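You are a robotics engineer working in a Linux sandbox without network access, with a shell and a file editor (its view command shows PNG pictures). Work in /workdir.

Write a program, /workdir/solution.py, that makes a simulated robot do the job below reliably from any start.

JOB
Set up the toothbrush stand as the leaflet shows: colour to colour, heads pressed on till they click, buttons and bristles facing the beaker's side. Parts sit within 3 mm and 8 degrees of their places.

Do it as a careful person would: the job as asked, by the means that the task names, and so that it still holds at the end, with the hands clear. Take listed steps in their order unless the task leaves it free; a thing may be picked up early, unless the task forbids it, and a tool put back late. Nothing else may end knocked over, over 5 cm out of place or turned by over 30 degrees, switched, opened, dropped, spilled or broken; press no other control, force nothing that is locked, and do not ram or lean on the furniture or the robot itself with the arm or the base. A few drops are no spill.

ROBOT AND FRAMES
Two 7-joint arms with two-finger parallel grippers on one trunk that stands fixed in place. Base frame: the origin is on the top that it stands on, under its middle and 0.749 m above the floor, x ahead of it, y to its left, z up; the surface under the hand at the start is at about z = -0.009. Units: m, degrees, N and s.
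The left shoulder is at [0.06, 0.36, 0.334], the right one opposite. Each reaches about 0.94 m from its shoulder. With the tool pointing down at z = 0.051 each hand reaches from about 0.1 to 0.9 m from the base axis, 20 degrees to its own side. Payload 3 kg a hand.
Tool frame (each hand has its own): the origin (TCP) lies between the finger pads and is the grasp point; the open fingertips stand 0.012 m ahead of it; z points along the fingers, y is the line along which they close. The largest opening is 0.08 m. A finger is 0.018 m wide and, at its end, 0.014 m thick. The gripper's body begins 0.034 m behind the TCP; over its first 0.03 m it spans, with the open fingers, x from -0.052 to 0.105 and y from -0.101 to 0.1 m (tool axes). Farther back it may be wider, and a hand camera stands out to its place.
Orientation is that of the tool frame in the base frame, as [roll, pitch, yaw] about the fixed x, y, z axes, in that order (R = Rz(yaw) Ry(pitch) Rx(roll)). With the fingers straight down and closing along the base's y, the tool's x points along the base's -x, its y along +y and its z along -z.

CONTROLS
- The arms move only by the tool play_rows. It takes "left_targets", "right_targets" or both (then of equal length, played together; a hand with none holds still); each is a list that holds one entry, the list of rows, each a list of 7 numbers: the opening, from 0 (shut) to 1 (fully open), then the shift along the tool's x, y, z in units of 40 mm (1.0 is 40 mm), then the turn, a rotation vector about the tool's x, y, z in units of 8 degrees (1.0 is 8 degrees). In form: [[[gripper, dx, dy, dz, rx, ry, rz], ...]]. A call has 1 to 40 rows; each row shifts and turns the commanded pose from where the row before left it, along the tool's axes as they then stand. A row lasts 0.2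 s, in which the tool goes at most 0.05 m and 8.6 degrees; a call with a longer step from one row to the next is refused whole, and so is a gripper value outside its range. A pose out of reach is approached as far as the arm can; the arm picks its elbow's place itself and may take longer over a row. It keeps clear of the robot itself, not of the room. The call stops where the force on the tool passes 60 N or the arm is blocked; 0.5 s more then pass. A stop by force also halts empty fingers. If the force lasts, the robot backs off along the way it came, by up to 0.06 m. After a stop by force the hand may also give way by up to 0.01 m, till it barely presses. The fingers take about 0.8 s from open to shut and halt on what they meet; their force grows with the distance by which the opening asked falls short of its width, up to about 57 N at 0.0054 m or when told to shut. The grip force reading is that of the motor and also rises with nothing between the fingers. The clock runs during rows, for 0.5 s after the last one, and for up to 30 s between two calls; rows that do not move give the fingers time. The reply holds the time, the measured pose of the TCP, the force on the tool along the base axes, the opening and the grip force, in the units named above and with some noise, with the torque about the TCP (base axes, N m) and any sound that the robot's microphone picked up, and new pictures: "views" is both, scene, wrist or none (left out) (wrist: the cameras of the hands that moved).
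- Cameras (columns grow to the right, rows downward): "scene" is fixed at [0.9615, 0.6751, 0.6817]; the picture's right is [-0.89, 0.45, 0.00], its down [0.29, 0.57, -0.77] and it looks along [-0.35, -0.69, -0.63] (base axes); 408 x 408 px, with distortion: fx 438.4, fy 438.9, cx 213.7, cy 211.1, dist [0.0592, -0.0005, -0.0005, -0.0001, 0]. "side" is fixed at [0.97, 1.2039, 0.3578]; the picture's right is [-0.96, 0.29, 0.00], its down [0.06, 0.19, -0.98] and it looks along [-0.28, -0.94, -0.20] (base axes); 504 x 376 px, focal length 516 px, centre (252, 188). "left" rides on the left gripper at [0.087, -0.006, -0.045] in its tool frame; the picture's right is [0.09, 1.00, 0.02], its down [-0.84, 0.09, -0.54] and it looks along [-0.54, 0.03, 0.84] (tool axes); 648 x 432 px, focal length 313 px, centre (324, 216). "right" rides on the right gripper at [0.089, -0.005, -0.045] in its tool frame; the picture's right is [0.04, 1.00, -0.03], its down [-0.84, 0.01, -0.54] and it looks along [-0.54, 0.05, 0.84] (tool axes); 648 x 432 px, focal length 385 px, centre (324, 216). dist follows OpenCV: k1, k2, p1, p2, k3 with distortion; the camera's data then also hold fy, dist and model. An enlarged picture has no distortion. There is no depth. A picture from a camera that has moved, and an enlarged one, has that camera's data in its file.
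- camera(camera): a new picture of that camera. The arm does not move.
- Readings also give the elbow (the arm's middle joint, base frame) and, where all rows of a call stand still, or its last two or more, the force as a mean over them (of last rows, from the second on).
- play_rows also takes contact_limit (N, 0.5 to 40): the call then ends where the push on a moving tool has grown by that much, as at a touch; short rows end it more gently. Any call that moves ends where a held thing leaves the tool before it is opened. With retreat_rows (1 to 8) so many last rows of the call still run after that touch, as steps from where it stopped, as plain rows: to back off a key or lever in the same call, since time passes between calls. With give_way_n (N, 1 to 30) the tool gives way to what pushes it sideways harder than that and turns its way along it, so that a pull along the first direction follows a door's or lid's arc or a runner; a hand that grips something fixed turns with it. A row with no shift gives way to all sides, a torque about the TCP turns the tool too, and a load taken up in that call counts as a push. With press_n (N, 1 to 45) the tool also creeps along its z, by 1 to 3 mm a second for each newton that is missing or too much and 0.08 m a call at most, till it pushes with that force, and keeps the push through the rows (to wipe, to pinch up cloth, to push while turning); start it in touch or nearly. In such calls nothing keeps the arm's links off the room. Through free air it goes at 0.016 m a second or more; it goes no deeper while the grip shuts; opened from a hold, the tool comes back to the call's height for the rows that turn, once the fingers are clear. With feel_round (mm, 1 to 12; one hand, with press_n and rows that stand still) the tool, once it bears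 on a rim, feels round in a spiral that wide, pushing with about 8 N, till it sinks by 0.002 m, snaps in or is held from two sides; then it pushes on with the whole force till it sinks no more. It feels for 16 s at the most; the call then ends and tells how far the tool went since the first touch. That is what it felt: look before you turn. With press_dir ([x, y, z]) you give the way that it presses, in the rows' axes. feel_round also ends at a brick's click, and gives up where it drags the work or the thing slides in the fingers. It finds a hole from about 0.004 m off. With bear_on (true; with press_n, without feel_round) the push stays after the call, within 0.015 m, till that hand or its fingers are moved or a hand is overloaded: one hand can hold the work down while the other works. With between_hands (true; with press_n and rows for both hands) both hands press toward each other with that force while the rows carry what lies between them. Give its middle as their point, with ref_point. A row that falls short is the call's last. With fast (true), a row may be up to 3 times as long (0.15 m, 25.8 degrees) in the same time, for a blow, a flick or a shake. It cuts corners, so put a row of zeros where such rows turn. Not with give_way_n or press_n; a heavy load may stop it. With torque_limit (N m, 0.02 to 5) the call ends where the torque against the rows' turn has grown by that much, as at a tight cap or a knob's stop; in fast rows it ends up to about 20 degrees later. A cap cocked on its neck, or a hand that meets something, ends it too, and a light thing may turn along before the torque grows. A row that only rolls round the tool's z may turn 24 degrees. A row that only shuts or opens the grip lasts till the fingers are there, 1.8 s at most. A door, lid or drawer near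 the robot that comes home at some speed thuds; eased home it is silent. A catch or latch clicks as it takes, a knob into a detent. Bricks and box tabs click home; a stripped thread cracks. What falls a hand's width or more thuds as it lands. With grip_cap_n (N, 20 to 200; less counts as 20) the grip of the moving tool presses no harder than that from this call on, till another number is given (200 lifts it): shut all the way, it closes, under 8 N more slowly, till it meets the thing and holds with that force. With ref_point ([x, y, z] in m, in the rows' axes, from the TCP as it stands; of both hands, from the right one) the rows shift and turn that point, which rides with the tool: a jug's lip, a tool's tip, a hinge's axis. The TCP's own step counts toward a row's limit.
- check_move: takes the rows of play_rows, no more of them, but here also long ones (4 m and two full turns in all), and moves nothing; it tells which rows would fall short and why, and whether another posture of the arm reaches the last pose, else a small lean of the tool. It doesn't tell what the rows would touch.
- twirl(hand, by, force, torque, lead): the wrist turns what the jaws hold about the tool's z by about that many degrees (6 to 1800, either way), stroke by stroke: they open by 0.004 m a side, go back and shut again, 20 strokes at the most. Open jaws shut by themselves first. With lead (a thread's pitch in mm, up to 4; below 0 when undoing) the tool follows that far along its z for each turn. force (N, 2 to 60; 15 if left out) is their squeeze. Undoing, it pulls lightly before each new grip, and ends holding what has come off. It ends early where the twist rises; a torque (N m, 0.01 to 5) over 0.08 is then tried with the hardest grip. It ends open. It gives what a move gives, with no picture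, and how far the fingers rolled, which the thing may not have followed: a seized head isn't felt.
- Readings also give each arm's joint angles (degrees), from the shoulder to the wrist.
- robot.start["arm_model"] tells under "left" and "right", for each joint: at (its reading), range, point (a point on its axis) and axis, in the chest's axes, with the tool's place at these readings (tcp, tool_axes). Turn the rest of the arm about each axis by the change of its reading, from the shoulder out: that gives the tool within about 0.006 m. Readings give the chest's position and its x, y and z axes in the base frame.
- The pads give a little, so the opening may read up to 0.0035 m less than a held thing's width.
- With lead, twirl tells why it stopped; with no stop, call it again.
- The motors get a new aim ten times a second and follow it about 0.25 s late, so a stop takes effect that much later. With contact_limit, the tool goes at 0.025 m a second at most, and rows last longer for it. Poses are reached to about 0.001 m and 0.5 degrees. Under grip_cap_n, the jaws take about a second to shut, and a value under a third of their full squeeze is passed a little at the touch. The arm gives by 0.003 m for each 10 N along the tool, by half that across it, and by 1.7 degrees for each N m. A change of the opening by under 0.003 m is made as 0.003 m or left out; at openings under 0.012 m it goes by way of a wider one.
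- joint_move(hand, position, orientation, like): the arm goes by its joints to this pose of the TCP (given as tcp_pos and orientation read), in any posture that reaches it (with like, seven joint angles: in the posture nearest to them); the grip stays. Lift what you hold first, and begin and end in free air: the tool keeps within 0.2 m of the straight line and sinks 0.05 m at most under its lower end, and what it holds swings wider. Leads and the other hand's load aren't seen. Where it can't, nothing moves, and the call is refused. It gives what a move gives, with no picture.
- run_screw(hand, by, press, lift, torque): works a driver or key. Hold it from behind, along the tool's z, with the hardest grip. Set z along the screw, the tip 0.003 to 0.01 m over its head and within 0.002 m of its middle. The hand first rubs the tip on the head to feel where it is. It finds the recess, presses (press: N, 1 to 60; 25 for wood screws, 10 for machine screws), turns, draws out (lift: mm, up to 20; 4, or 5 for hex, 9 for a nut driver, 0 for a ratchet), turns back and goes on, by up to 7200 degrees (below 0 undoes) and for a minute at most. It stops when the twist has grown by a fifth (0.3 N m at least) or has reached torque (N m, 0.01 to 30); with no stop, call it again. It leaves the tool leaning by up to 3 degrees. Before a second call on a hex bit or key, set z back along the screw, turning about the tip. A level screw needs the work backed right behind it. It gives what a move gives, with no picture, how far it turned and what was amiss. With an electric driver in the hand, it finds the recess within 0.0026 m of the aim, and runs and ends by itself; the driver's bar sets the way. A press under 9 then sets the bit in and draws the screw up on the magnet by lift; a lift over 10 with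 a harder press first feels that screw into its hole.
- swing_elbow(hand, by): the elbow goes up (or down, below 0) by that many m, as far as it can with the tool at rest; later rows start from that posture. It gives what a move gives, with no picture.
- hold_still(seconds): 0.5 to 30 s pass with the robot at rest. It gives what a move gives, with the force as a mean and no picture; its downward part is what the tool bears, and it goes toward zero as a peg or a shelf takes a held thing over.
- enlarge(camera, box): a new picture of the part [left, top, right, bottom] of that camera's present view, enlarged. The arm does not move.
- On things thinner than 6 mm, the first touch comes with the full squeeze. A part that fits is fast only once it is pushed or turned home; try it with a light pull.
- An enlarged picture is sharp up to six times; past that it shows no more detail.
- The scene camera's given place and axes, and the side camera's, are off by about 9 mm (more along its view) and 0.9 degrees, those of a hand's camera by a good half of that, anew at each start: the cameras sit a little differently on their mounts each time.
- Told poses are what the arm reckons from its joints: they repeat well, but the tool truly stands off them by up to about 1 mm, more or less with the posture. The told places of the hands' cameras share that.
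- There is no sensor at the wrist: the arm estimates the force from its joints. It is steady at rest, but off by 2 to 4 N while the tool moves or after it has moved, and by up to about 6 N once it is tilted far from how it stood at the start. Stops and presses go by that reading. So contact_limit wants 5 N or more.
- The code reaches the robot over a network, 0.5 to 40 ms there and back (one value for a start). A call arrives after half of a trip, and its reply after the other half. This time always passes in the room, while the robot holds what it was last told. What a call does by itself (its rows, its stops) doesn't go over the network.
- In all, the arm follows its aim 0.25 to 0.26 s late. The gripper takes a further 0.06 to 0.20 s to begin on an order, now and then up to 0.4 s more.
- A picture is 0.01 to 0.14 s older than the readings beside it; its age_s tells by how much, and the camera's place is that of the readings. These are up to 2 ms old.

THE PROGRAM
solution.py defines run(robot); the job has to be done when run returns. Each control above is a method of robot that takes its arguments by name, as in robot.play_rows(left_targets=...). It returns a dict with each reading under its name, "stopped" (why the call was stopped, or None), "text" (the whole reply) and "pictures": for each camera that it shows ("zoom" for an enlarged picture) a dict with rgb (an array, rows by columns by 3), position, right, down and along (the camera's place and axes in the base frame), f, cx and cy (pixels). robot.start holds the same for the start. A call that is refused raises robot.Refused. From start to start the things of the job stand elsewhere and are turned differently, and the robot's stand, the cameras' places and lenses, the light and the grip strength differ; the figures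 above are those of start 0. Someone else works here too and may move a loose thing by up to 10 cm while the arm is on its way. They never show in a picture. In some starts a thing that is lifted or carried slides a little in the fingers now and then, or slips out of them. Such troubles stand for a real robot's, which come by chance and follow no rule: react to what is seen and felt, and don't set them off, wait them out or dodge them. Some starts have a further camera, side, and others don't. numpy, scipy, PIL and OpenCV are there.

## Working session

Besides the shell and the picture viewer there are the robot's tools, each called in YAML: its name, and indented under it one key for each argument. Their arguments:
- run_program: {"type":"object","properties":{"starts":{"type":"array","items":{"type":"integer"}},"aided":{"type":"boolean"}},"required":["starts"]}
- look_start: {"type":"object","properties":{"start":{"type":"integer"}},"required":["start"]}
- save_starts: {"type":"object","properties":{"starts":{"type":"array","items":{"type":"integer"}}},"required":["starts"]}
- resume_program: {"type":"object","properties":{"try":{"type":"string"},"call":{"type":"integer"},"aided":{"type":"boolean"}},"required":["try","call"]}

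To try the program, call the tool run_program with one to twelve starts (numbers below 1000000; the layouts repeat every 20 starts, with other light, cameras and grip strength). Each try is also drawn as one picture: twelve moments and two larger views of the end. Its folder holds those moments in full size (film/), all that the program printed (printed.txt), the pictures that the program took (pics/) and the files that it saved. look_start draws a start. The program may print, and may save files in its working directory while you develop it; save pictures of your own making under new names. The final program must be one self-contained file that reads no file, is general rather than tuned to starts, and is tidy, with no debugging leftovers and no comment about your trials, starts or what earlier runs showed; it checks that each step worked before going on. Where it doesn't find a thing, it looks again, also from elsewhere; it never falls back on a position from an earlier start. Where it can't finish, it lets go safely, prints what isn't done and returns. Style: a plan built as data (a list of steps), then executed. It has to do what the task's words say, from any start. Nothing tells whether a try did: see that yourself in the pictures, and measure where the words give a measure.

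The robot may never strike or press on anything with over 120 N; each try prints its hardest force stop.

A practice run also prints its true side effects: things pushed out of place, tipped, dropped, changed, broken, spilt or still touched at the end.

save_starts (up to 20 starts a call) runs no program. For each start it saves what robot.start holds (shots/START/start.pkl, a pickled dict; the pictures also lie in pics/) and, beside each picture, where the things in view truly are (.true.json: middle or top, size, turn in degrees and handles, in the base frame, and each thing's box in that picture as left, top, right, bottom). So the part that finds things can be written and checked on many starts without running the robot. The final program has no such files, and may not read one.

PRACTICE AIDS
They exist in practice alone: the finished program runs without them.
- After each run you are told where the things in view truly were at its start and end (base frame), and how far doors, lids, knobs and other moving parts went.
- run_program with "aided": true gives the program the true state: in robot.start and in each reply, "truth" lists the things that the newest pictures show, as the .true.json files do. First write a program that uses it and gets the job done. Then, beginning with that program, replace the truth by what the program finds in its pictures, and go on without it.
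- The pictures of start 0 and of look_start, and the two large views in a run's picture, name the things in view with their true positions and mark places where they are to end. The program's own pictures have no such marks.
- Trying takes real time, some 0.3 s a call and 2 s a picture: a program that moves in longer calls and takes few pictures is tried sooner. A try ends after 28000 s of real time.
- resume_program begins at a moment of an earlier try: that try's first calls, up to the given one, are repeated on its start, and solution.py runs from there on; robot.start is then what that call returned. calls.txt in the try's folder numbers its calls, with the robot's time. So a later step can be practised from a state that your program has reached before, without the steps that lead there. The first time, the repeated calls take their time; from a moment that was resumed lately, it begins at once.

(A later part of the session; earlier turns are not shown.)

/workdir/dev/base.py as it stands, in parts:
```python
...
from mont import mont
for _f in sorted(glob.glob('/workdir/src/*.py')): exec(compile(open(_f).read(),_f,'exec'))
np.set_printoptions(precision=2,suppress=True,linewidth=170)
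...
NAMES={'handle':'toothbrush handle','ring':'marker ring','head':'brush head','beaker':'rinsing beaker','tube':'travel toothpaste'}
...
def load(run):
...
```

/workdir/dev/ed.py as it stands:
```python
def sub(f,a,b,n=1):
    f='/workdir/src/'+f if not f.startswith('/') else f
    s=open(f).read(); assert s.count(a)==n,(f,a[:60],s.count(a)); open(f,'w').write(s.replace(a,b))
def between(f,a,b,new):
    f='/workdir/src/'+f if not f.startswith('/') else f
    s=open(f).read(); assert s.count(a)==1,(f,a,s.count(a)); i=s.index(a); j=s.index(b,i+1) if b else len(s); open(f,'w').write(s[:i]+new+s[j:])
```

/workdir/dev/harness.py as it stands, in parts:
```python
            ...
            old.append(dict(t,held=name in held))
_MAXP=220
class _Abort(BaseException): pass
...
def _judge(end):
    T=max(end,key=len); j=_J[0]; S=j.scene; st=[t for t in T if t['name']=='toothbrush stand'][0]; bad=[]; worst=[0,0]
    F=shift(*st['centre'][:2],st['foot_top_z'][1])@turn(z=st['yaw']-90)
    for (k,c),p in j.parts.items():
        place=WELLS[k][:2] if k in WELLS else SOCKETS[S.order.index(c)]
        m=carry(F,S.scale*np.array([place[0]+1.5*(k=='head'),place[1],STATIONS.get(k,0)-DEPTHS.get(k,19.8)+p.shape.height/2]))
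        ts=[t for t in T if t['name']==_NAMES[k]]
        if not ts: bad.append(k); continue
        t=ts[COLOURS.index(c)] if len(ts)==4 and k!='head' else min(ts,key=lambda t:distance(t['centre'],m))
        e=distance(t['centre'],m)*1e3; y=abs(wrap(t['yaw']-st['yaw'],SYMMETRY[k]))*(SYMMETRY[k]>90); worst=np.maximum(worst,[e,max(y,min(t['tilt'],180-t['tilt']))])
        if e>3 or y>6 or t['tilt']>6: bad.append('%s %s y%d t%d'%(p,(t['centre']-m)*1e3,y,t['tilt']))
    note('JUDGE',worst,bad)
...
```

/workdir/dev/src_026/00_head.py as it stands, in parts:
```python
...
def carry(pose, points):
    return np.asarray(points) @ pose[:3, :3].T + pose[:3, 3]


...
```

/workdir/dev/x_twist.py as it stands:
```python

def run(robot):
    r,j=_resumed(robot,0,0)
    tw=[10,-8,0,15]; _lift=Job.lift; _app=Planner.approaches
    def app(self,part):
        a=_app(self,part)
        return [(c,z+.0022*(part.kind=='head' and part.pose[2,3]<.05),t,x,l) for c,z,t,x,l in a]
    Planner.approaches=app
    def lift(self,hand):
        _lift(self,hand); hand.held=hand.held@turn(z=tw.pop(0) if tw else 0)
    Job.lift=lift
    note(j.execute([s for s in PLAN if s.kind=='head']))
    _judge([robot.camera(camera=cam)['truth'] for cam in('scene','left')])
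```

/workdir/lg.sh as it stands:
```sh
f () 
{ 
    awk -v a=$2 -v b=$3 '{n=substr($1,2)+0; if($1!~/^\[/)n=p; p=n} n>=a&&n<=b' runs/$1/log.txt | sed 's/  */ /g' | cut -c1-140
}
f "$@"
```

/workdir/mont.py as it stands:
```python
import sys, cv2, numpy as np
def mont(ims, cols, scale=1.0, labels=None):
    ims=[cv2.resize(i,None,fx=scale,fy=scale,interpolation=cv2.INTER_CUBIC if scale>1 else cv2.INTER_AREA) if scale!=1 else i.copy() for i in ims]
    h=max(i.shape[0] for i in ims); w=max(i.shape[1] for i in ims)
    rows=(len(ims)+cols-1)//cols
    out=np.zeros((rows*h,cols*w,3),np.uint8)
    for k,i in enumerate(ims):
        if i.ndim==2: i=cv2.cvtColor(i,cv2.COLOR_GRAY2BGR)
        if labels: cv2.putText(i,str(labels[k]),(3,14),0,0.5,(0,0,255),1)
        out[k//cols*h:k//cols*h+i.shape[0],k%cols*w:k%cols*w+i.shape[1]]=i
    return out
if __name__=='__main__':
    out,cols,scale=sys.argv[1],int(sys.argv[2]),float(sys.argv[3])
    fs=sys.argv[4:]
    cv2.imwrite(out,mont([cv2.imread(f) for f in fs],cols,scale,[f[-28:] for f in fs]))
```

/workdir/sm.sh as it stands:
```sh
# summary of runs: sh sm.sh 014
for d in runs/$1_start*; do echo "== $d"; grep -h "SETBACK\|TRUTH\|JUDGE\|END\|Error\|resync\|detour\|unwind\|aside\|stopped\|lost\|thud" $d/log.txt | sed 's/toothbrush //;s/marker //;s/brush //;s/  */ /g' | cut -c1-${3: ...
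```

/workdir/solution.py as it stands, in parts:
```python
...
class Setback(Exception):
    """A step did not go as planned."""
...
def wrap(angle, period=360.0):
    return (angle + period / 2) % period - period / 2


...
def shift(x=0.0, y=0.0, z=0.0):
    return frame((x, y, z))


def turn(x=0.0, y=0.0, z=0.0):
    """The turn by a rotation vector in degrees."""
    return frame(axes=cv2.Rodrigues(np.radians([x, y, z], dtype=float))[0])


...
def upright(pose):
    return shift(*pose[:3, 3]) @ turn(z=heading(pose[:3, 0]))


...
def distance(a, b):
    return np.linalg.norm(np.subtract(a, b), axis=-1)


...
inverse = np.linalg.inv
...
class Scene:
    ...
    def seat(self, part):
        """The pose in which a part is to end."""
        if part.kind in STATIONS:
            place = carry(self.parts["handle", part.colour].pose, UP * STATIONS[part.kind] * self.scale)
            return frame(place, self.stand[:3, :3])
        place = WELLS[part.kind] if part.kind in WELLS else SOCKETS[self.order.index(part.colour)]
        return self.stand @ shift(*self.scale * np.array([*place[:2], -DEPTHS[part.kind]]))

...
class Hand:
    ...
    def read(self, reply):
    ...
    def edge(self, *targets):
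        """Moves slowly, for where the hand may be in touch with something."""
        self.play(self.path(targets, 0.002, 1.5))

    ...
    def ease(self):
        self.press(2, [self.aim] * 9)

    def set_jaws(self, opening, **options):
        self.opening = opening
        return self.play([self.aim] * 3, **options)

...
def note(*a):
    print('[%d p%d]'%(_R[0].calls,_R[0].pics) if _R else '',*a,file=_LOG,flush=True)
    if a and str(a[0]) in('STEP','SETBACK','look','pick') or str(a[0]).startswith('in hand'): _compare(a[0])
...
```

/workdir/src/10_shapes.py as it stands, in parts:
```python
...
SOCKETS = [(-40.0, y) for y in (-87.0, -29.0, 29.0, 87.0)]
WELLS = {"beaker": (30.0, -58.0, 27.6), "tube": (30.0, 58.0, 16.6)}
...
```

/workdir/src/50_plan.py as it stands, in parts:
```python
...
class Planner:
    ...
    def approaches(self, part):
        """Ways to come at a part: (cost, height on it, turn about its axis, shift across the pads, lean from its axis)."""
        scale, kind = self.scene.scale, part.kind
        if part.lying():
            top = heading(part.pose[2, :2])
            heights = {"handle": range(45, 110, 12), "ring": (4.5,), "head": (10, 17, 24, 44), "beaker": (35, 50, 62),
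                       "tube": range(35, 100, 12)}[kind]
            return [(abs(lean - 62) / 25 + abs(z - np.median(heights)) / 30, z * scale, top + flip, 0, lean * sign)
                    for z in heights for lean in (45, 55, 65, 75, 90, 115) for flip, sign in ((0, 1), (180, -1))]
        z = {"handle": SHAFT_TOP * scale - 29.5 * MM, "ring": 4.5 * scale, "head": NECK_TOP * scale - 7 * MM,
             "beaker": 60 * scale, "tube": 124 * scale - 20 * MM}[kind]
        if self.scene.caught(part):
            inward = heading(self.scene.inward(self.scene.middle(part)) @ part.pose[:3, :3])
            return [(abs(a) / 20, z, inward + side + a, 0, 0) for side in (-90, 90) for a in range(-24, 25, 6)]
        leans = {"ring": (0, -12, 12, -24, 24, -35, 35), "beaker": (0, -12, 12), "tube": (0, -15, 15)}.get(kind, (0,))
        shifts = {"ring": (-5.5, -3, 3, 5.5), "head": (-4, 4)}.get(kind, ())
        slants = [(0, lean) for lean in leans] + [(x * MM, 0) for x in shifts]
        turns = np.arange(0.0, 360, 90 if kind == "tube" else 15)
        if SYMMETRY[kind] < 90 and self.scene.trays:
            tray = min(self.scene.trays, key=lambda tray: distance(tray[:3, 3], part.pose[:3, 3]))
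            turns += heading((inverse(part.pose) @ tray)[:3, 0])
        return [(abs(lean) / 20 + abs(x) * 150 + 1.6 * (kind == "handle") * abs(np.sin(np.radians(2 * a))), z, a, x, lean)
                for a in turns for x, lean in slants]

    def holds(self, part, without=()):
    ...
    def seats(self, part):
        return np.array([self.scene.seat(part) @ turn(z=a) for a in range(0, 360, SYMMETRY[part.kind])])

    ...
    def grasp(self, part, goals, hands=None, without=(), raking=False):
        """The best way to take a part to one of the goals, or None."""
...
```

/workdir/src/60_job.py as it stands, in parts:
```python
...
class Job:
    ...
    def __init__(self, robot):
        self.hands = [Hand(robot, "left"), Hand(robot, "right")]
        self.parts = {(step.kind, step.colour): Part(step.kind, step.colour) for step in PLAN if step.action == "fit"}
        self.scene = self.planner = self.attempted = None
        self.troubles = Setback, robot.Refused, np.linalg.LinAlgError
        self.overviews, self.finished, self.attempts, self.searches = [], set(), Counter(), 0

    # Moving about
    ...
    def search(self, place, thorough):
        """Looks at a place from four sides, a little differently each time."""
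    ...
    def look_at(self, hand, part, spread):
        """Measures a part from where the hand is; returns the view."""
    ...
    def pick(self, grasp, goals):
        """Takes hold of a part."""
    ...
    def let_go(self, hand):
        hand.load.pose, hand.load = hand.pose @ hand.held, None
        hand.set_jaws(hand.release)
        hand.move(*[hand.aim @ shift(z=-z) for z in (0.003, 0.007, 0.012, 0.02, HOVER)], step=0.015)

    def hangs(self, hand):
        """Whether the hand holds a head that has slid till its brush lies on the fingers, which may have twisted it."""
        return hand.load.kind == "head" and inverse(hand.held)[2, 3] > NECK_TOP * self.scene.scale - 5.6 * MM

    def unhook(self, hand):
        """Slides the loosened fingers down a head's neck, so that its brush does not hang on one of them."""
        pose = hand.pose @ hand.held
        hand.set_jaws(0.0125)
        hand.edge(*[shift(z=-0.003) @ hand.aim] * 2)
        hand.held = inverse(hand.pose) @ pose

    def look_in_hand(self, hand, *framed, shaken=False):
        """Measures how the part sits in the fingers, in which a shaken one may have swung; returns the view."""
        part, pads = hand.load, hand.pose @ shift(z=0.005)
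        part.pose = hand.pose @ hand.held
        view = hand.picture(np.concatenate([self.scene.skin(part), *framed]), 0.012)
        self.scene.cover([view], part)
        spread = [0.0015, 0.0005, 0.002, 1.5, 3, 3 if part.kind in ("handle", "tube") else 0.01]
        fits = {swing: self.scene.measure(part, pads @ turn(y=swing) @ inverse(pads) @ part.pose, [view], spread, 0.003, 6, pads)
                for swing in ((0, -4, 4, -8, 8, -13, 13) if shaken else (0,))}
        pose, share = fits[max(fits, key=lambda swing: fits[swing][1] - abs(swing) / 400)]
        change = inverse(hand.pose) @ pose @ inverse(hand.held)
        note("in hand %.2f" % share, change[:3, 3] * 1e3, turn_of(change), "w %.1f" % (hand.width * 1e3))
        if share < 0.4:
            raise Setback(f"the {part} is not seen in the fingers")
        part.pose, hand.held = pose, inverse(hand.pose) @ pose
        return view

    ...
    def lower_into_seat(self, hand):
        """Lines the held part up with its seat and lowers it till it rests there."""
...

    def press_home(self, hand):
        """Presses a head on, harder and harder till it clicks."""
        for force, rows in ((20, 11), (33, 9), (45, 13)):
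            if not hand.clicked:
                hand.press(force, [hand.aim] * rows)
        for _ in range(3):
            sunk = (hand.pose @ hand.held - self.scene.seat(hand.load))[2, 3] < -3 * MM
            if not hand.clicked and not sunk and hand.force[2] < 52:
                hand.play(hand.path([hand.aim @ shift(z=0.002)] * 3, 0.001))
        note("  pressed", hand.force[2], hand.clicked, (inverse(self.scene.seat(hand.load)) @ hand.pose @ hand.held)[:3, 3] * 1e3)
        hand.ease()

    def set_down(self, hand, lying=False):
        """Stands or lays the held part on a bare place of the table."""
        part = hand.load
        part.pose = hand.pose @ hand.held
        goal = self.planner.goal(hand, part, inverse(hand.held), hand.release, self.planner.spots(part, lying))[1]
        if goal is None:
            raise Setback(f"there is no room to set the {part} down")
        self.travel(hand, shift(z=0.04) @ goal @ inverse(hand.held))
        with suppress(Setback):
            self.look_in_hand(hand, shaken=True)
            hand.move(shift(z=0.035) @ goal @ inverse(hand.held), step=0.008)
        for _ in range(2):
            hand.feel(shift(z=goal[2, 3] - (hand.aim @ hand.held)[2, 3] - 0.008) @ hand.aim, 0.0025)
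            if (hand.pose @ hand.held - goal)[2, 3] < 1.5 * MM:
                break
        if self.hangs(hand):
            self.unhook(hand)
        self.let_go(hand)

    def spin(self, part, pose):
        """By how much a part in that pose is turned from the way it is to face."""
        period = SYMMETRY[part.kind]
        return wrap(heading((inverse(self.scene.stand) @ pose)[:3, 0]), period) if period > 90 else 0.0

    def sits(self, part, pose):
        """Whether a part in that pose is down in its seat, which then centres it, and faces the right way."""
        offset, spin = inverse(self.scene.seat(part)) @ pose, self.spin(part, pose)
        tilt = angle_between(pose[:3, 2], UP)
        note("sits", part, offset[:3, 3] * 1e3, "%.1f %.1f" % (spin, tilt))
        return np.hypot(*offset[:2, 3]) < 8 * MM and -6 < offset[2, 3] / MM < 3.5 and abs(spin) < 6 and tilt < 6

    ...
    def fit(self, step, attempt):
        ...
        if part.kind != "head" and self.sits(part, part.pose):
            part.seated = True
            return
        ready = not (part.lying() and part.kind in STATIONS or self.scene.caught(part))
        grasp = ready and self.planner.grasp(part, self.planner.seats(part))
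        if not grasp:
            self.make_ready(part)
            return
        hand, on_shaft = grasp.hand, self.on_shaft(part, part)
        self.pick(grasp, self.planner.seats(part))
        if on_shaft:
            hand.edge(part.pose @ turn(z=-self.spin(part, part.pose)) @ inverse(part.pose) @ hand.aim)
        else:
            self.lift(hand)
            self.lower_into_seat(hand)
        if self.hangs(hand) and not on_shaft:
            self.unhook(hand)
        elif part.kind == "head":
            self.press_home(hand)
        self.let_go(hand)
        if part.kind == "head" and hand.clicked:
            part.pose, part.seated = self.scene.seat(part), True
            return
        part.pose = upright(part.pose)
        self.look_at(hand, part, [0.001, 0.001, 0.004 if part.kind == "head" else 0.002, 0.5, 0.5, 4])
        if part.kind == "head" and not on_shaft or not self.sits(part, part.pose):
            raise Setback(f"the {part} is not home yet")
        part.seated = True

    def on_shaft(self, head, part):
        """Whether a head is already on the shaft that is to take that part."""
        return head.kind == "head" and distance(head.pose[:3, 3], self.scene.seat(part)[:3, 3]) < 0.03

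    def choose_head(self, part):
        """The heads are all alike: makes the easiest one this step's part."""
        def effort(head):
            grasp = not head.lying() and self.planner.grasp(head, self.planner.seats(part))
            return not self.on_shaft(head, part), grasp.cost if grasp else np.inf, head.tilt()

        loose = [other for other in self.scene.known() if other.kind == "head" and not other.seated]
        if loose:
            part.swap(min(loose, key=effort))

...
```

```bash
cd /workdir && python3 - <<'E'
exec(open('/workdir/dev/ed.py').read())
f='60_job.py'
between(f,'    def hangs(self','    def look_in_hand','')
sub(f,'''        if self.hangs(hand):
            self.unhook(hand)
        self.let_go(hand)
''','''        if part.kind == "head" and hand.held[2, 2] < -0.98:
            # Loosened fingers slide down the neck first, lest the brush hang on one of them.
            hand.set_jaws(0.0125)
            hand.edge(*[hand.aim @ shift(z=0.003)] * 2)
            hand.held = shift(z=-0.003) @ hand.held
        self.let_go(hand)
''')
between(f,'''        hand, on_shaft = grasp.hand''','''    def choose_head(''','''        hand, on_shaft = grasp.hand, self.on_shaft(part, part)
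        self.pick(grasp, self.planner.seats(part))
        if on_shaft:
            self.straighten(hand)
        else:
            self.lift(hand)
            self.lower_into_seat(hand)
        if part.kind == "head":
            self.press_home(hand)
        self.let_go(hand)
        part.pose = upright(part.pose)
        if part in self.clicked:
            part.pose[2, 3] = self.scene.seat(part)[2, 3]
        self.look_at(hand, part, [0.001, 0.001, 0.002, 0.5, 0.5, 4])
        if part.kind == "head" and not (on_shaft or part in self.clicked):
            raise Setback(f"the {part} has not clicked")
        if not self.sits(part, part.pose):
            raise Setback(f"the {part} does not sit right")
        part.seated = True

    def on_shaft(self, head, part):
        """Whether a head is already on the shaft that is to take that part."""
        return head.kind == "head" and distance(head.pose[:3, 3], self.scene.seat(part)[:3, 3]) < 0.03

''')
sub(f,'''    def press_home(self, hand):
        """Presses a head on, harder and harder till it clicks."""
''','''    def straighten(self, hand):
        """Turns a held head, and with it the handle that it is on, till both face the right way equally well."""
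        head, handle = hand.load, self.parts["handle", hand.load.colour]
        back = turn(z=-(self.spin(head, head.pose) + self.spin(handle, handle.pose)) / 2)
        hand.edge(head.pose @ back @ inverse(head.pose) @ hand.aim)
        handle.pose = handle.pose @ back

    def press_home(self, hand):
        """Presses a head on, harder and harder till it clicks."""
        hand.clicked |= hand.load in self.clicked
''')
sub(f,'''[:3, 3] * 1e3)
        hand.ease()

    def set_down''','''[:3, 3] * 1e3)
        if hand.clicked:
            self.clicked.add(hand.load)
        hand.ease()

    def set_down''')
sub(f,'''        self.overviews, self.finished, self.attempts, self.searches = [], set(), Counter(), 0
''','''        self.finished, self.clicked, self.attempts = set(), set(), Counter()
        self.overviews, self.searches = [], 0
''')
sub(f,'''if other.kind == "head" and not other.seated]
        if loose:''','''if other.kind == "head" and not other.seated and other not in self.clicked]
        if loose and part not in self.clicked:''')
sub('50_plan.py','''        return [(abs(lean) / 20 + abs(x) * 150 + 1.6 * (kind == "handle") * abs(np.sin(np.radians(2 * a))), z, a, x, lean)
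                for a in turns for x, lean in slants]
''','''        # Fingers that meet an oval handle or the rim of a brush askew tend to twist it.
        askew = {"handle": np.abs(np.sin(np.radians(2 * turns))), "head": np.isin(np.abs(wrap(turns, 180)), (15, 30))}
        return [(abs(lean) / 20 + abs(x) * 150 + 1.6 * twist, z, a, x, lean)
                for a, twist in zip(turns, askew.get(kind, 0 * turns)) for x, lean in slants]
''')
E
cat > dev/final.py <<'E'
# builds the clean solution
import glob,re,ast
s=''.join(open(f).read() for f in sorted(glob.glob('/workdir/src/*.py')))
s=re.sub(r'^ *note\(.*\)\n','',s,flags=re.M); assert 'note(' not in s
ast.parse(s); open('/workdir/solution.py','w').write(s); print(len(s.split('\n')),max(map(len,s.split('\n'))))
E
sed -i 's/tw=\[10,-8,0,15\]/tw=[10,-8,0,0]/' dev/x_twist.py; python3 dev/mkres.py 026_start126 69 dev/x_twist.py
```

```text
(no output)
```

resume_program:
  try: "026_start126"
  call: 288
  aided: true

```text
start 126: the program ran to its end; ended at 571 s after 115 calls; force stops 0; side effects: none; picture: runs/029_start126/film.png
truly, at the start (base frame, m): toothbrush stand middle [0.511, -0.038, 0.005], turned 88.0 degrees; toothbrush handle middle [0.527, -0.311, 0.071], turned 101.0 degrees; marker ring middle [0.516, 0.245, -0.001], turned 1.0 degrees; toothbrush handle middle [0.5, -0.393, 0.071], turned 6.0 degrees; marker ring middle [0.621, 0.332, -0.005], turned -146.0 degrees; toothbrush handle middle [0.455, -0.272, 0.071], turned -139.0 degrees; marker ring middle [0.72, 0.273, -0.005], turned -108.0 degrees; toothbrush handle middle [0.425, -0.383, 0.071], turned -148.0 degrees; marker ring middle [0.454, 0.188, -0.001], turned 97.0 degrees; rinsing beaker middle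 [0.595, -0.408, 0.033], turned -174.0 degrees; travel toothpaste middle [0.458, 0.351, 0.055], turned 101.0 degrees; brush head middle [0.544, 0.142, 0.03], turned 101.0 degrees; brush head middle [0.541, 0.19, 0.03], turned 114.0 degrees; brush head middle [0.574, 0.21, 0.03], turned 64.0 degrees; brush head middle [0.57, 0.261, 0.03], turned 108.0 degrees; brush head tray middle [0.563, 0.206, -0.002], turned 86.0 degrees
truly, at the end (base frame, m): toothbrush stand middle [0.454, -0.046, 0.005], turned 88.0 degrees; toothbrush handle middle [0.409, -0.135, 0.075], turned 87.0 degrees; marker ring middle [0.409, -0.135, 0.126], turned -42.0 degrees; toothbrush handle middle [0.412, -0.075, 0.075], turned 82.0 degrees; marker ring middle [0.412, -0.075, 0.126], turned 162.0 degrees; toothbrush handle middle [0.413, -0.014, 0.075], turned 87.0 degrees; marker ring middle [0.413, -0.013, 0.126], turned -173.0 degrees; toothbrush handle middle [0.416, 0.046, 0.075], turned 88.0 degrees; marker ring middle [0.416, 0.045, 0.126], turned 75.0 degrees; rinsing beaker middle [0.595, -0.408, 0.033], turned -174.0 degrees; travel toothpaste middle [0.458, 0.351, 0.055], turned 101.0 degrees; brush head middle [0.41, -0.135, 0.167], turned 83.0 degrees; brush head middle [0.413, -0.075, 0.167], turned 91.0 degrees; brush head middle [0.417, 0.046, 0.167], turned 88.0 degrees; brush head middle [0.415, -0.014, 0.167], turned 89.0 degrees; leaflet middle [0.226, -0.057, 0.123], turned 95.0 degrees
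Setback: the head (orange) does not sit right.
```

```bash
cd /workdir && sed 's/  */ /g' runs/029_start126/log.txt | grep -v "STEP\| handle 0\|heard\|lowered\|gripped" | cut -c1-130 | head -90; python3 dev/final.py; python3 -m pyflakes solution.py
```

```text
[11 p3] look head (teal) 0.90 1.17 [-0.4 0.2 0.8] [-0.1 -0.2 -0.5]
[12 p3] pick head (teal) left 0.7 [542.4 140.2 47.8] lean 0 turn 45 open 31.7
[19 p4] TRUTH in hand [ 1. -0.3 -0.5] yaw -5 tilt 2
[19 p4] in hand 0.82 [ 0.8 -0.1 -0.6] [-0.5 0.8 -0. ] w 7.1
[21 p4] stopped stopped in row 10 (left hand): the force on the tool changed by as much as was asked; the commanded pose now lies 
[22 p4] pressed 19.8 True [ 0.9 -2.2 -1. ]
[26 p5] look head (teal) 0.85 0.98 [ 0.4 -0.1 -0.3] [-0.7 -1.2 -4.6]
[26 p5] sits head (teal) [ 0.4 -0.5 -0.3] -4.6 1.4
[34 p6] look head (orange) 0.85 0.66 [0.2 0. 0.4] [-0.1 -0. 0.3]
[35 p6] pick head (orange) left 0.7 [540.5 189.1 47.8] lean 0 turn 180 open 21.1
[42 p7] TRUTH in hand [ 0.7 0.7 -0.1] yaw 8 tilt 0
[42 p7] in hand 0.88 [ 0.4 -0.1 -0.6] [-0. 0.4 0. ] w 6.9
[45 p7] pressed 19.6 True [ 1.2 -2.5 -0.2]
[49 p8] look head (orange) 0.80 0.36 [-0.3 -0.2 0.1] [-0.1 -0.1 7.7]
[49 p8] sits head (orange) [-0.3 -0.7 0.1] 7.8 0.1
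[49 p8] SETBACK the head (orange) does not sit right
[51 p8] unwind [ 47.9 -46.2 -47.3 130.1 -31.8 85.9 13.6]
[56 p9] look head (orange) 0.81 0.58 [ 0.1 -0. 0. ] [ 0. -0.1 0.3]
[57 p9] pick head (orange) right 0.0 [410.9 -75.6 183.2] lean 0 turn 180 open 21.1
[61 p9] pressed 0.4 True [-0.4 -1.2 0.6]
[65 p10] look head (orange) 0.83 0.58 [ 0.9 0.3 -0.1] [-0.2 -0.3 -0. ]
[65 p10] sits head (orange) [ 0.5 -0.8 -0.1] 3.5 0.3
[76 p11] look head (purple) 0.90 1.19 [-0.3 0.1 0.7] [-0.1 -0.1 -0.3]
[77 p11] pick head (purple) left 0.7 [568.6 260. 47.8] lean 0 turn 45 open 31.7
[84 p12] in hand 0.86 [ 0.1 0.2 -0.8] [-0.8 1.7 0. ] w 7.3
[87 p12] pressed 21.2 True [ 2.1 -1.4 -0.8]
[91 p13] TRUTH moved marker ring [0.415, -0.015, 0.126] -173.0 -> [0.413, -0.013, 0.126] -173.0 0
[91 p13] look head (purple) 0.92 1.24 [-2. 1.8 -0.7] [-0.1 0.3 1. ]
 TRUTH off by 4: marker ring [0.413, -0.013, 0.126] -173.0 0
[91 p13] sits head (purple) [-1.7 1.3 -0.7] 1.0 0.3
[98 p14] look head (yellow) 0.88 1.23 [-0.2 0.5 0.4] [-0. -0.2 -0.2]
[99 p14] pick head (yellow) left 0.7 [573.2 210.5 47.8] lean 0 turn 45 open 31.7
[106 p15] in hand 0.90 [ 0.2 -0.2 -0.7] [-0.2 0.4 0. ] w 6.9
[109 p15] pressed 20.4 True [ 1.7 -1.3 -0.3]
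[113 p16] look head (yellow) 0.91 1.07 [-1. 0.1 -0.5] [-0. -0.1 0.2]
[113 p16] sits head (yellow) [-1.1 0.7 -0.5] 0.1 0.1
[113 p16] []
[113 p16] JUDGE [339.4 13. ] ['beaker [ 112. -300.7 -13.2] y0 t0', 'tube [-29.2 337.9 -11.8] y13 t0']
1982 132
python3.13: No module named pyflakes
```

```bash
cd /workdir && grep -H JUDGE runs/01[456]*/log.txt runs/026*/log.txt | sed 's/runs.//;s/.log.txt//;s/  */ /g' | cut -c1-140
```

```text
014_start100:[2966 p1396] JUDGE [438.1 5. ] ['ring (teal) [ 189.7 354.9 -130.5] y0 t0', 'ring (orange) [ 272. 316.1 -134.5] y0 t0', 'ring (p
014_start101:[399 p78] JUDGE [1.7 4. ] []
014_start102:[400 p76] JUDGE [1.6 2. ] []
014_start103:[2610 p814] JUDGE [532. 76.] ['handle (teal) [ 38.1 -235.9 -4.1] y24 t0', 'handle (orange) [ 34.3 -191.5 -4.1] y30 t0', 'handle
014_start104:[399 p78] JUDGE [1.6 3. ] []
014_start105:[911 p238] JUDGE [423.3 4. ] ['ring (purple) [ 143.1 378.4 -124.8] y0 t0', 'head (purple) [ 3.6 -56.7 -0.3] y1 t0']
014_start106:[383 p72] JUDGE [1.7 2. ] []
014_start109:[399 p74] JUDGE [2.1 3. ] []
015_start107:[390 p74] JUDGE [1.2 5. ] []
015_start108:[398 p77] JUDGE [1.4 1. ] []
015_start110:[463 p87] JUDGE [1.7 3. ] []
015_start111:[618 p142] JUDGE [347.6 89. ] ['handle (orange) [-335.8 -52.9 -72.3] y36 t89', 'ring (orange) [-164.8 240.1 -128.6] y0 t0', 'he
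015_start112:[751 p212] JUDGE [320.4 87. ] ['ring (yellow) [ 52.8 292.9 -118.6] y0 t0', 'head (yellow) [ 6.4 -56.2 -0.3] y1 t1', 'tube [ 29.
015_start113:[562 p221] JUDGE [536.6 90. ] ['handle (yellow) [7.3 2.5 1.4] y1 t8', 'ring (orange) [ -38.5 408.3 -122.4] y0 t90', 'ring (purp
015_start114:[379 p72] JUDGE [1.8 2. ] []
015_start115:[621 p221] JUDGE [435.3 90. ] ['ring (purple) [ 172.4 238.9 -111.5] y0 t93', 'ring (yellow) [ 1.6 1.2 52.5] y0 t179', 'head (te
015_start116:[406 p82] JUDGE [2. 8.] ['head (yellow) [-1.9 -0.3 -0. ] y8 t0']
015_start117:[462 p100] JUDGE [1.1 3. ] []
015_start118:[405 p78] JUDGE [1.9 1. ] []
016_start131:[389 p72] JUDGE [1.7 2. ] []
016_start132:[400 p75] JUDGE [2.3 1. ] []
016_start133:[600 p221] JUDGE [1352.8 98. ] ['ring (orange) [ 861. -587.1 -862.5] y0 t10', 'head (teal) [ -76.7 144.1 -166. ] y98 t90', 'hea
016_start135:[950 p221] JUDGE [409.5 105. ] ['ring (purple) [ 254.4 65.6 -119.5] y0 t6', 'head (teal) [ 115.4 357. -164.2] y95 t90', 'head (
016_start136:[403 p78] JUDGE [2.2 1. ] []
016_start139:[376 p74] JUDGE [2. 2.] []
026_start120:[439 p82] JUDGE [2.6 2. ] []
026_start121:[516 p107] JUDGE [1.8 2. ] ['ring (orange) [-0.5 -0.5 -0.2] y0 t180']
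026_start122:[884 p191] JUDGE [249. 84.] ['head (orange) [ 7.1 -63.5 0.2] y0 t0', 'head (purple) [ 13.6 -125.8 0.2] y0 t0', 'head (yellow) [
026_start123:[810 p191] JUDGE [433.2 83. ] ['ring (orange) [ -12.7 415.4 -122.4] y0 t0', 'head (orange) [-29. 49.7 0.6] y6 t0', 'tube [ 52. 
026_start124:[585 p151] JUDGE [58.6 1. ] ['ring (yellow) [0.1 0.5 0.4] y0 t180', 'head (yellow) [ 1.5 -58.6 0.1] y1 t0']
026_start125:[710 p191] JUDGE [560.8 90. ] ['head (yellow) [ 3.7 -57.2 -0.4] y0 t0', 'beaker [ 1.3 -560.1 -28. ] y0 t90', 'tube [-21.7 290. 
026_start126:[477 p95] JUDGE [1.6 1. ] []
026_start127:[469 p84] JUDGE [1.4 1. ] []
```

```bash
cd /workdir && cat > dev/acc.py <<'E'
exec(open('/workdir/dev/base.py').read())
import re,collections
R=collections.defaultdict(list)
for d in sorted(sum([glob.glob('/workdir/runs/%s_*'%a) for a in sys.argv[1:]],[])):
    L=open(d+'/log.txt').read(); m=re.search(r'JUDGE \[ *([\d.]+)',L)
    if not m or float(m[1])>6: continue
    D=pickle.load(open(d+'/data.pkl','rb')); sc=D['scene']['scale']
    n=int(re.search(r' p(\d+)\] STEP fit ring',L)[1])
    for tag,T in (('early',[v for v in D['views'] if v['n']==n][0]['truth']),('end',max(D['end'],key=len))):
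        st=[t for t in T if t['name']=='toothbrush stand'][0]; F=shift(*st['centre'][:2])@turn(z=st['yaw']-90)
        if tag=='end': F=D['scene']['stand']
        else: F=[v for v in D['views'] if v['n']==n][0]['stand']
        for t in T:
            k=[k for k in NAMES if NAMES[k]==t['name']]
            if not k or tag=='early' and k[0]!='handle': continue
            k=k[0]; l=carry(inverse(F),t['centre'])[:2]/sc
            P=np.array([WELLS[k][:2]] if k in WELLS else SOCKETS)+(1.5*(k=='head'),0)
            R[k,tag].append(min(l-P,key=np.linalg.norm)*sc*1e3)
for k,v in R.items():
    v=np.array(v); print(k,len(v),'mean',v.mean(0),'sd',v.std(0),'r',np.percentile(np.linalg.norm(v,axis=1),[50,90,100]))
E
python3 dev/acc.py 014 015 016 026; grep -h "pressed" runs/026*/log.txt runs/015*/log.txt | grep snap | sed 's/.*\[//;s/\]//' | awk '{r=sqrt($1*$1+$2*$2); s+=r; if(r>m)m=r} END{print s/NR,m}'
```

```text
('handle', 'early') 80 mean [0.1  0.18] sd [0.82 0.77] r [0.85 1.89 3.05]
('handle', 'end') 80 mean [-0.18 -0.11] sd [0.6  0.61] r [0.68 1.35 1.92]
('ring', 'end') 80 mean [-0.13 -0.11] sd [0.69 0.65] r [0.74 1.54 2.07]
('beaker', 'end') 20 mean [0.18 0.03] sd [0.56 0.41] r [0.55 1.1  1.32]
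('tube', 'end') 20 mean [ 0.04 -0.2 ] sd [0.6 0.4] r [0.66 1.06 1.55]
('head', 'end') 80 mean [-0.13 -0.13] sd [0.67 0.59] r [0.76 1.3  2.3 ]
0.693775 1.83576
```

```bash
cd /workdir && python3 - <<'E'
exec(open('/workdir/dev/ed.py').read())
sub('50_plan.py','(15, 30))}','(15, 30, 45))}')
sub('/workdir/dev/harness.py',"if e>3 or y>6 or t['tilt']>6:","if e>3 or y>6 or (min(t['tilt'],180-t['tilt']) if k=='ring' else t['tilt'])>6:")
sub('/workdir/dev/harness.py',"_MAXP=220","_MAXP=180")
E
sh build.sh
```

```text
(no output)
```

run_program:
  starts: [142,143,153,155,145,151,152,173]
  aided: true

```text
start 142: the simulator could not run this start; take another

start 143: the simulator could not run this start; take another

start 153: the simulator could not run this start; take another

start 155: the simulator could not run this start; take another

start 145: the simulator could not run this start; take another

start 151: the simulator could not run this start; take another

start 152: the simulator could not run this start; take another

start 173: the simulator could not run this start; take another
```

```bash
cd /workdir; sh sm.sh 030 12 140 | grep -v "as much as\|unwind"
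```

```text
== runs/030_start142
[222 p53] setting aside head (yellow) False
== runs/030_start143
 TRUTH off by 4: ring [0.45, 0.299, -0.004] 51.0 0
[242 p60] TRUTH moved ring [0.417, 0.245, 0.0] 40.0 -> [0.427, 0.225, 0.0] 41.0 0
== runs/030_start145
[236 p54] SETBACK the fingers do not hold the ring (yellow) alone
 TRUTH off by 361: ring [0.396, 0.468, 0.007] -66.0 0
[240 p55] TRUTH moved ring [0.396, 0.468, 0.007] -66.0 -> [0.387, 0.416, 0.007] -69.0 0
== runs/030_start151
[97 p32] TRUTH in hand [0.2 0.1 1.5] yaw 7 tilt 0
[149 p40] stopped stopped in row 4 (right hand): the held thing left the tool; the commanded pose is now the measured one
[149 p40] SETBACK the right arm stopped in row 4 (right hand): the held thing left the tool; the commanded pose is now the measured one
[154 p41] TRUTH in hand [-0.3 -0. 3.6] yaw 2 tilt 1
== runs/030_start152
[232 p59] setting aside head (yellow) False
[259 p62] setting aside tube True
== runs/030_start153
[229 p53] setting aside head (purple) False
[248 p56] setting aside ring (orange) False
== runs/030_start155
[134 p38] TRUTH in hand [ 0.7 -0.5 -0.2] yaw -9 tilt 0
[222 p53] setting aside ring (purple) False
== runs/030_start173
[228 p53] setting aside head (yellow) False
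[247 p56] setting aside ring (orange) False
```

```bash
cd /workdir && bash lg.sh 030_start155 126 141 | grep -v STEP; bash lg.sh 030_start151 144 180 | grep -v "panel"; bash lg.sh 030_start152 232 260
```

```text
[126 p37] panel 90.0 0.00
[126 p37] look handle (purple) 0.85 1.08 [ 0.1 -1.8 1.4] [ 0. -0. -12.6]
[127 p37] pick handle (purple) right 2.5 [ 419.7 -406.3 127.6] lean 0 turn -165 open 31.8
[130 p37] gripped 23.6 of 24.0 0.0 
[134 p38] TRUTH in hand [ 0.7 -0.5 -0.2] yaw -9 tilt 0
[134 p38] panel -65.0 0.00
[134 p38] in hand 0.88 [-0.6 0.3 0.3] [0.2 0.3 5. ] w 23.6
[134 p38] stand 0.95 [-0.4 0.1 -0. ]
[136 p38] lowered [ 0.6 0.7 -0.4] [-0.6 1.2 1.1]
[139 p39] panel -60.0 0.00
[139 p39] look handle (purple) 0.88 1.05 [-1.7 -0.8 0.6] [-0.1 0.3 -3.8]
[139 p39] sits handle (purple) [-1.1 -0.1 0.1] -3.7 0.3
[139 p39] sits handle (yellow) [ 57.2 -440.1 -4.9] 74.7 0.0
[144 p40] look handle (yellow) 0.92 1.27 [0.2 0.2 1.8] [ 0.1 0.2 -2.3]
[145 p40] pick handle (yellow) right 2.3 [ 670.9 -292.8 120.7] lean 0 turn 180 open 32.0
[148 p40] gripped 24.0 of 24.2 0.0 
[149 p40] stopped stopped in row 4 (right hand): the held thing left the tool; the commanded pose is now the measured one
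[149 p40] SETBACK the right arm stopped in row 4 (right hand): the held thing left the tool; the commanded pose is now the measured one
[154 p41] TRUTH in hand [-0.3 -0. 3.6] yaw 2 tilt 1
[154 p41] in hand 0.93 [-0.7 -0. 3.7] [-0.5 0.3 0. ] w 10.1
[158 p41] STEP fit handle yellow 1 41.0 221.2
[170 p45] tray 0.93 [ 665.1 -269.5 2.1]
[170 p45] handle (yellow) 1.10 0.90 [ 679.2 -439.5 -6.2] 1.0
[170 p45] sits handle (yellow) [ -72.8 -515. -8.6] -100.8 0.0
[174 p46] look handle (yellow) 0.95 1.16 [-0.4 0.2 1.6] [ 0.1 0.1 -3.6]
[175 p46] pick handle (yellow) right 2.4 [ 680. -439.6 117. ] lean 0 turn 180 open 32.0
[178 p46] gripped 24.0 of 24.2 0.0 
[232 p59] setting aside head (yellow) False
[235 p60] look head (yellow) 0.88 1.00 [0.1 0.7 1.1] [-0.2 -0. 0.1]
[236 p60] pick head (yellow) left 0.5 [479.8 308.3 50.9] lean 0 turn 90 open 27.6
[239 p60] gripped 6.5 of 7.6 0.0 
[243 p61] in hand 0.82 [ 0.3 -0.2 -0.1] [0. 0.3 0. ] w 6.5
[250 p62] look head (yellow) 0.89 1.08 [-0.2 0.4 0.4] [-0.1 -0.3 -0.2]
[250 p62] STEP fit ring yellow 1 354.7 257.4
[250 p62] sits ring (yellow) [ 93.2 284.8 -120. ] 0.0 0.0
[259 p62] setting aside tube True
```

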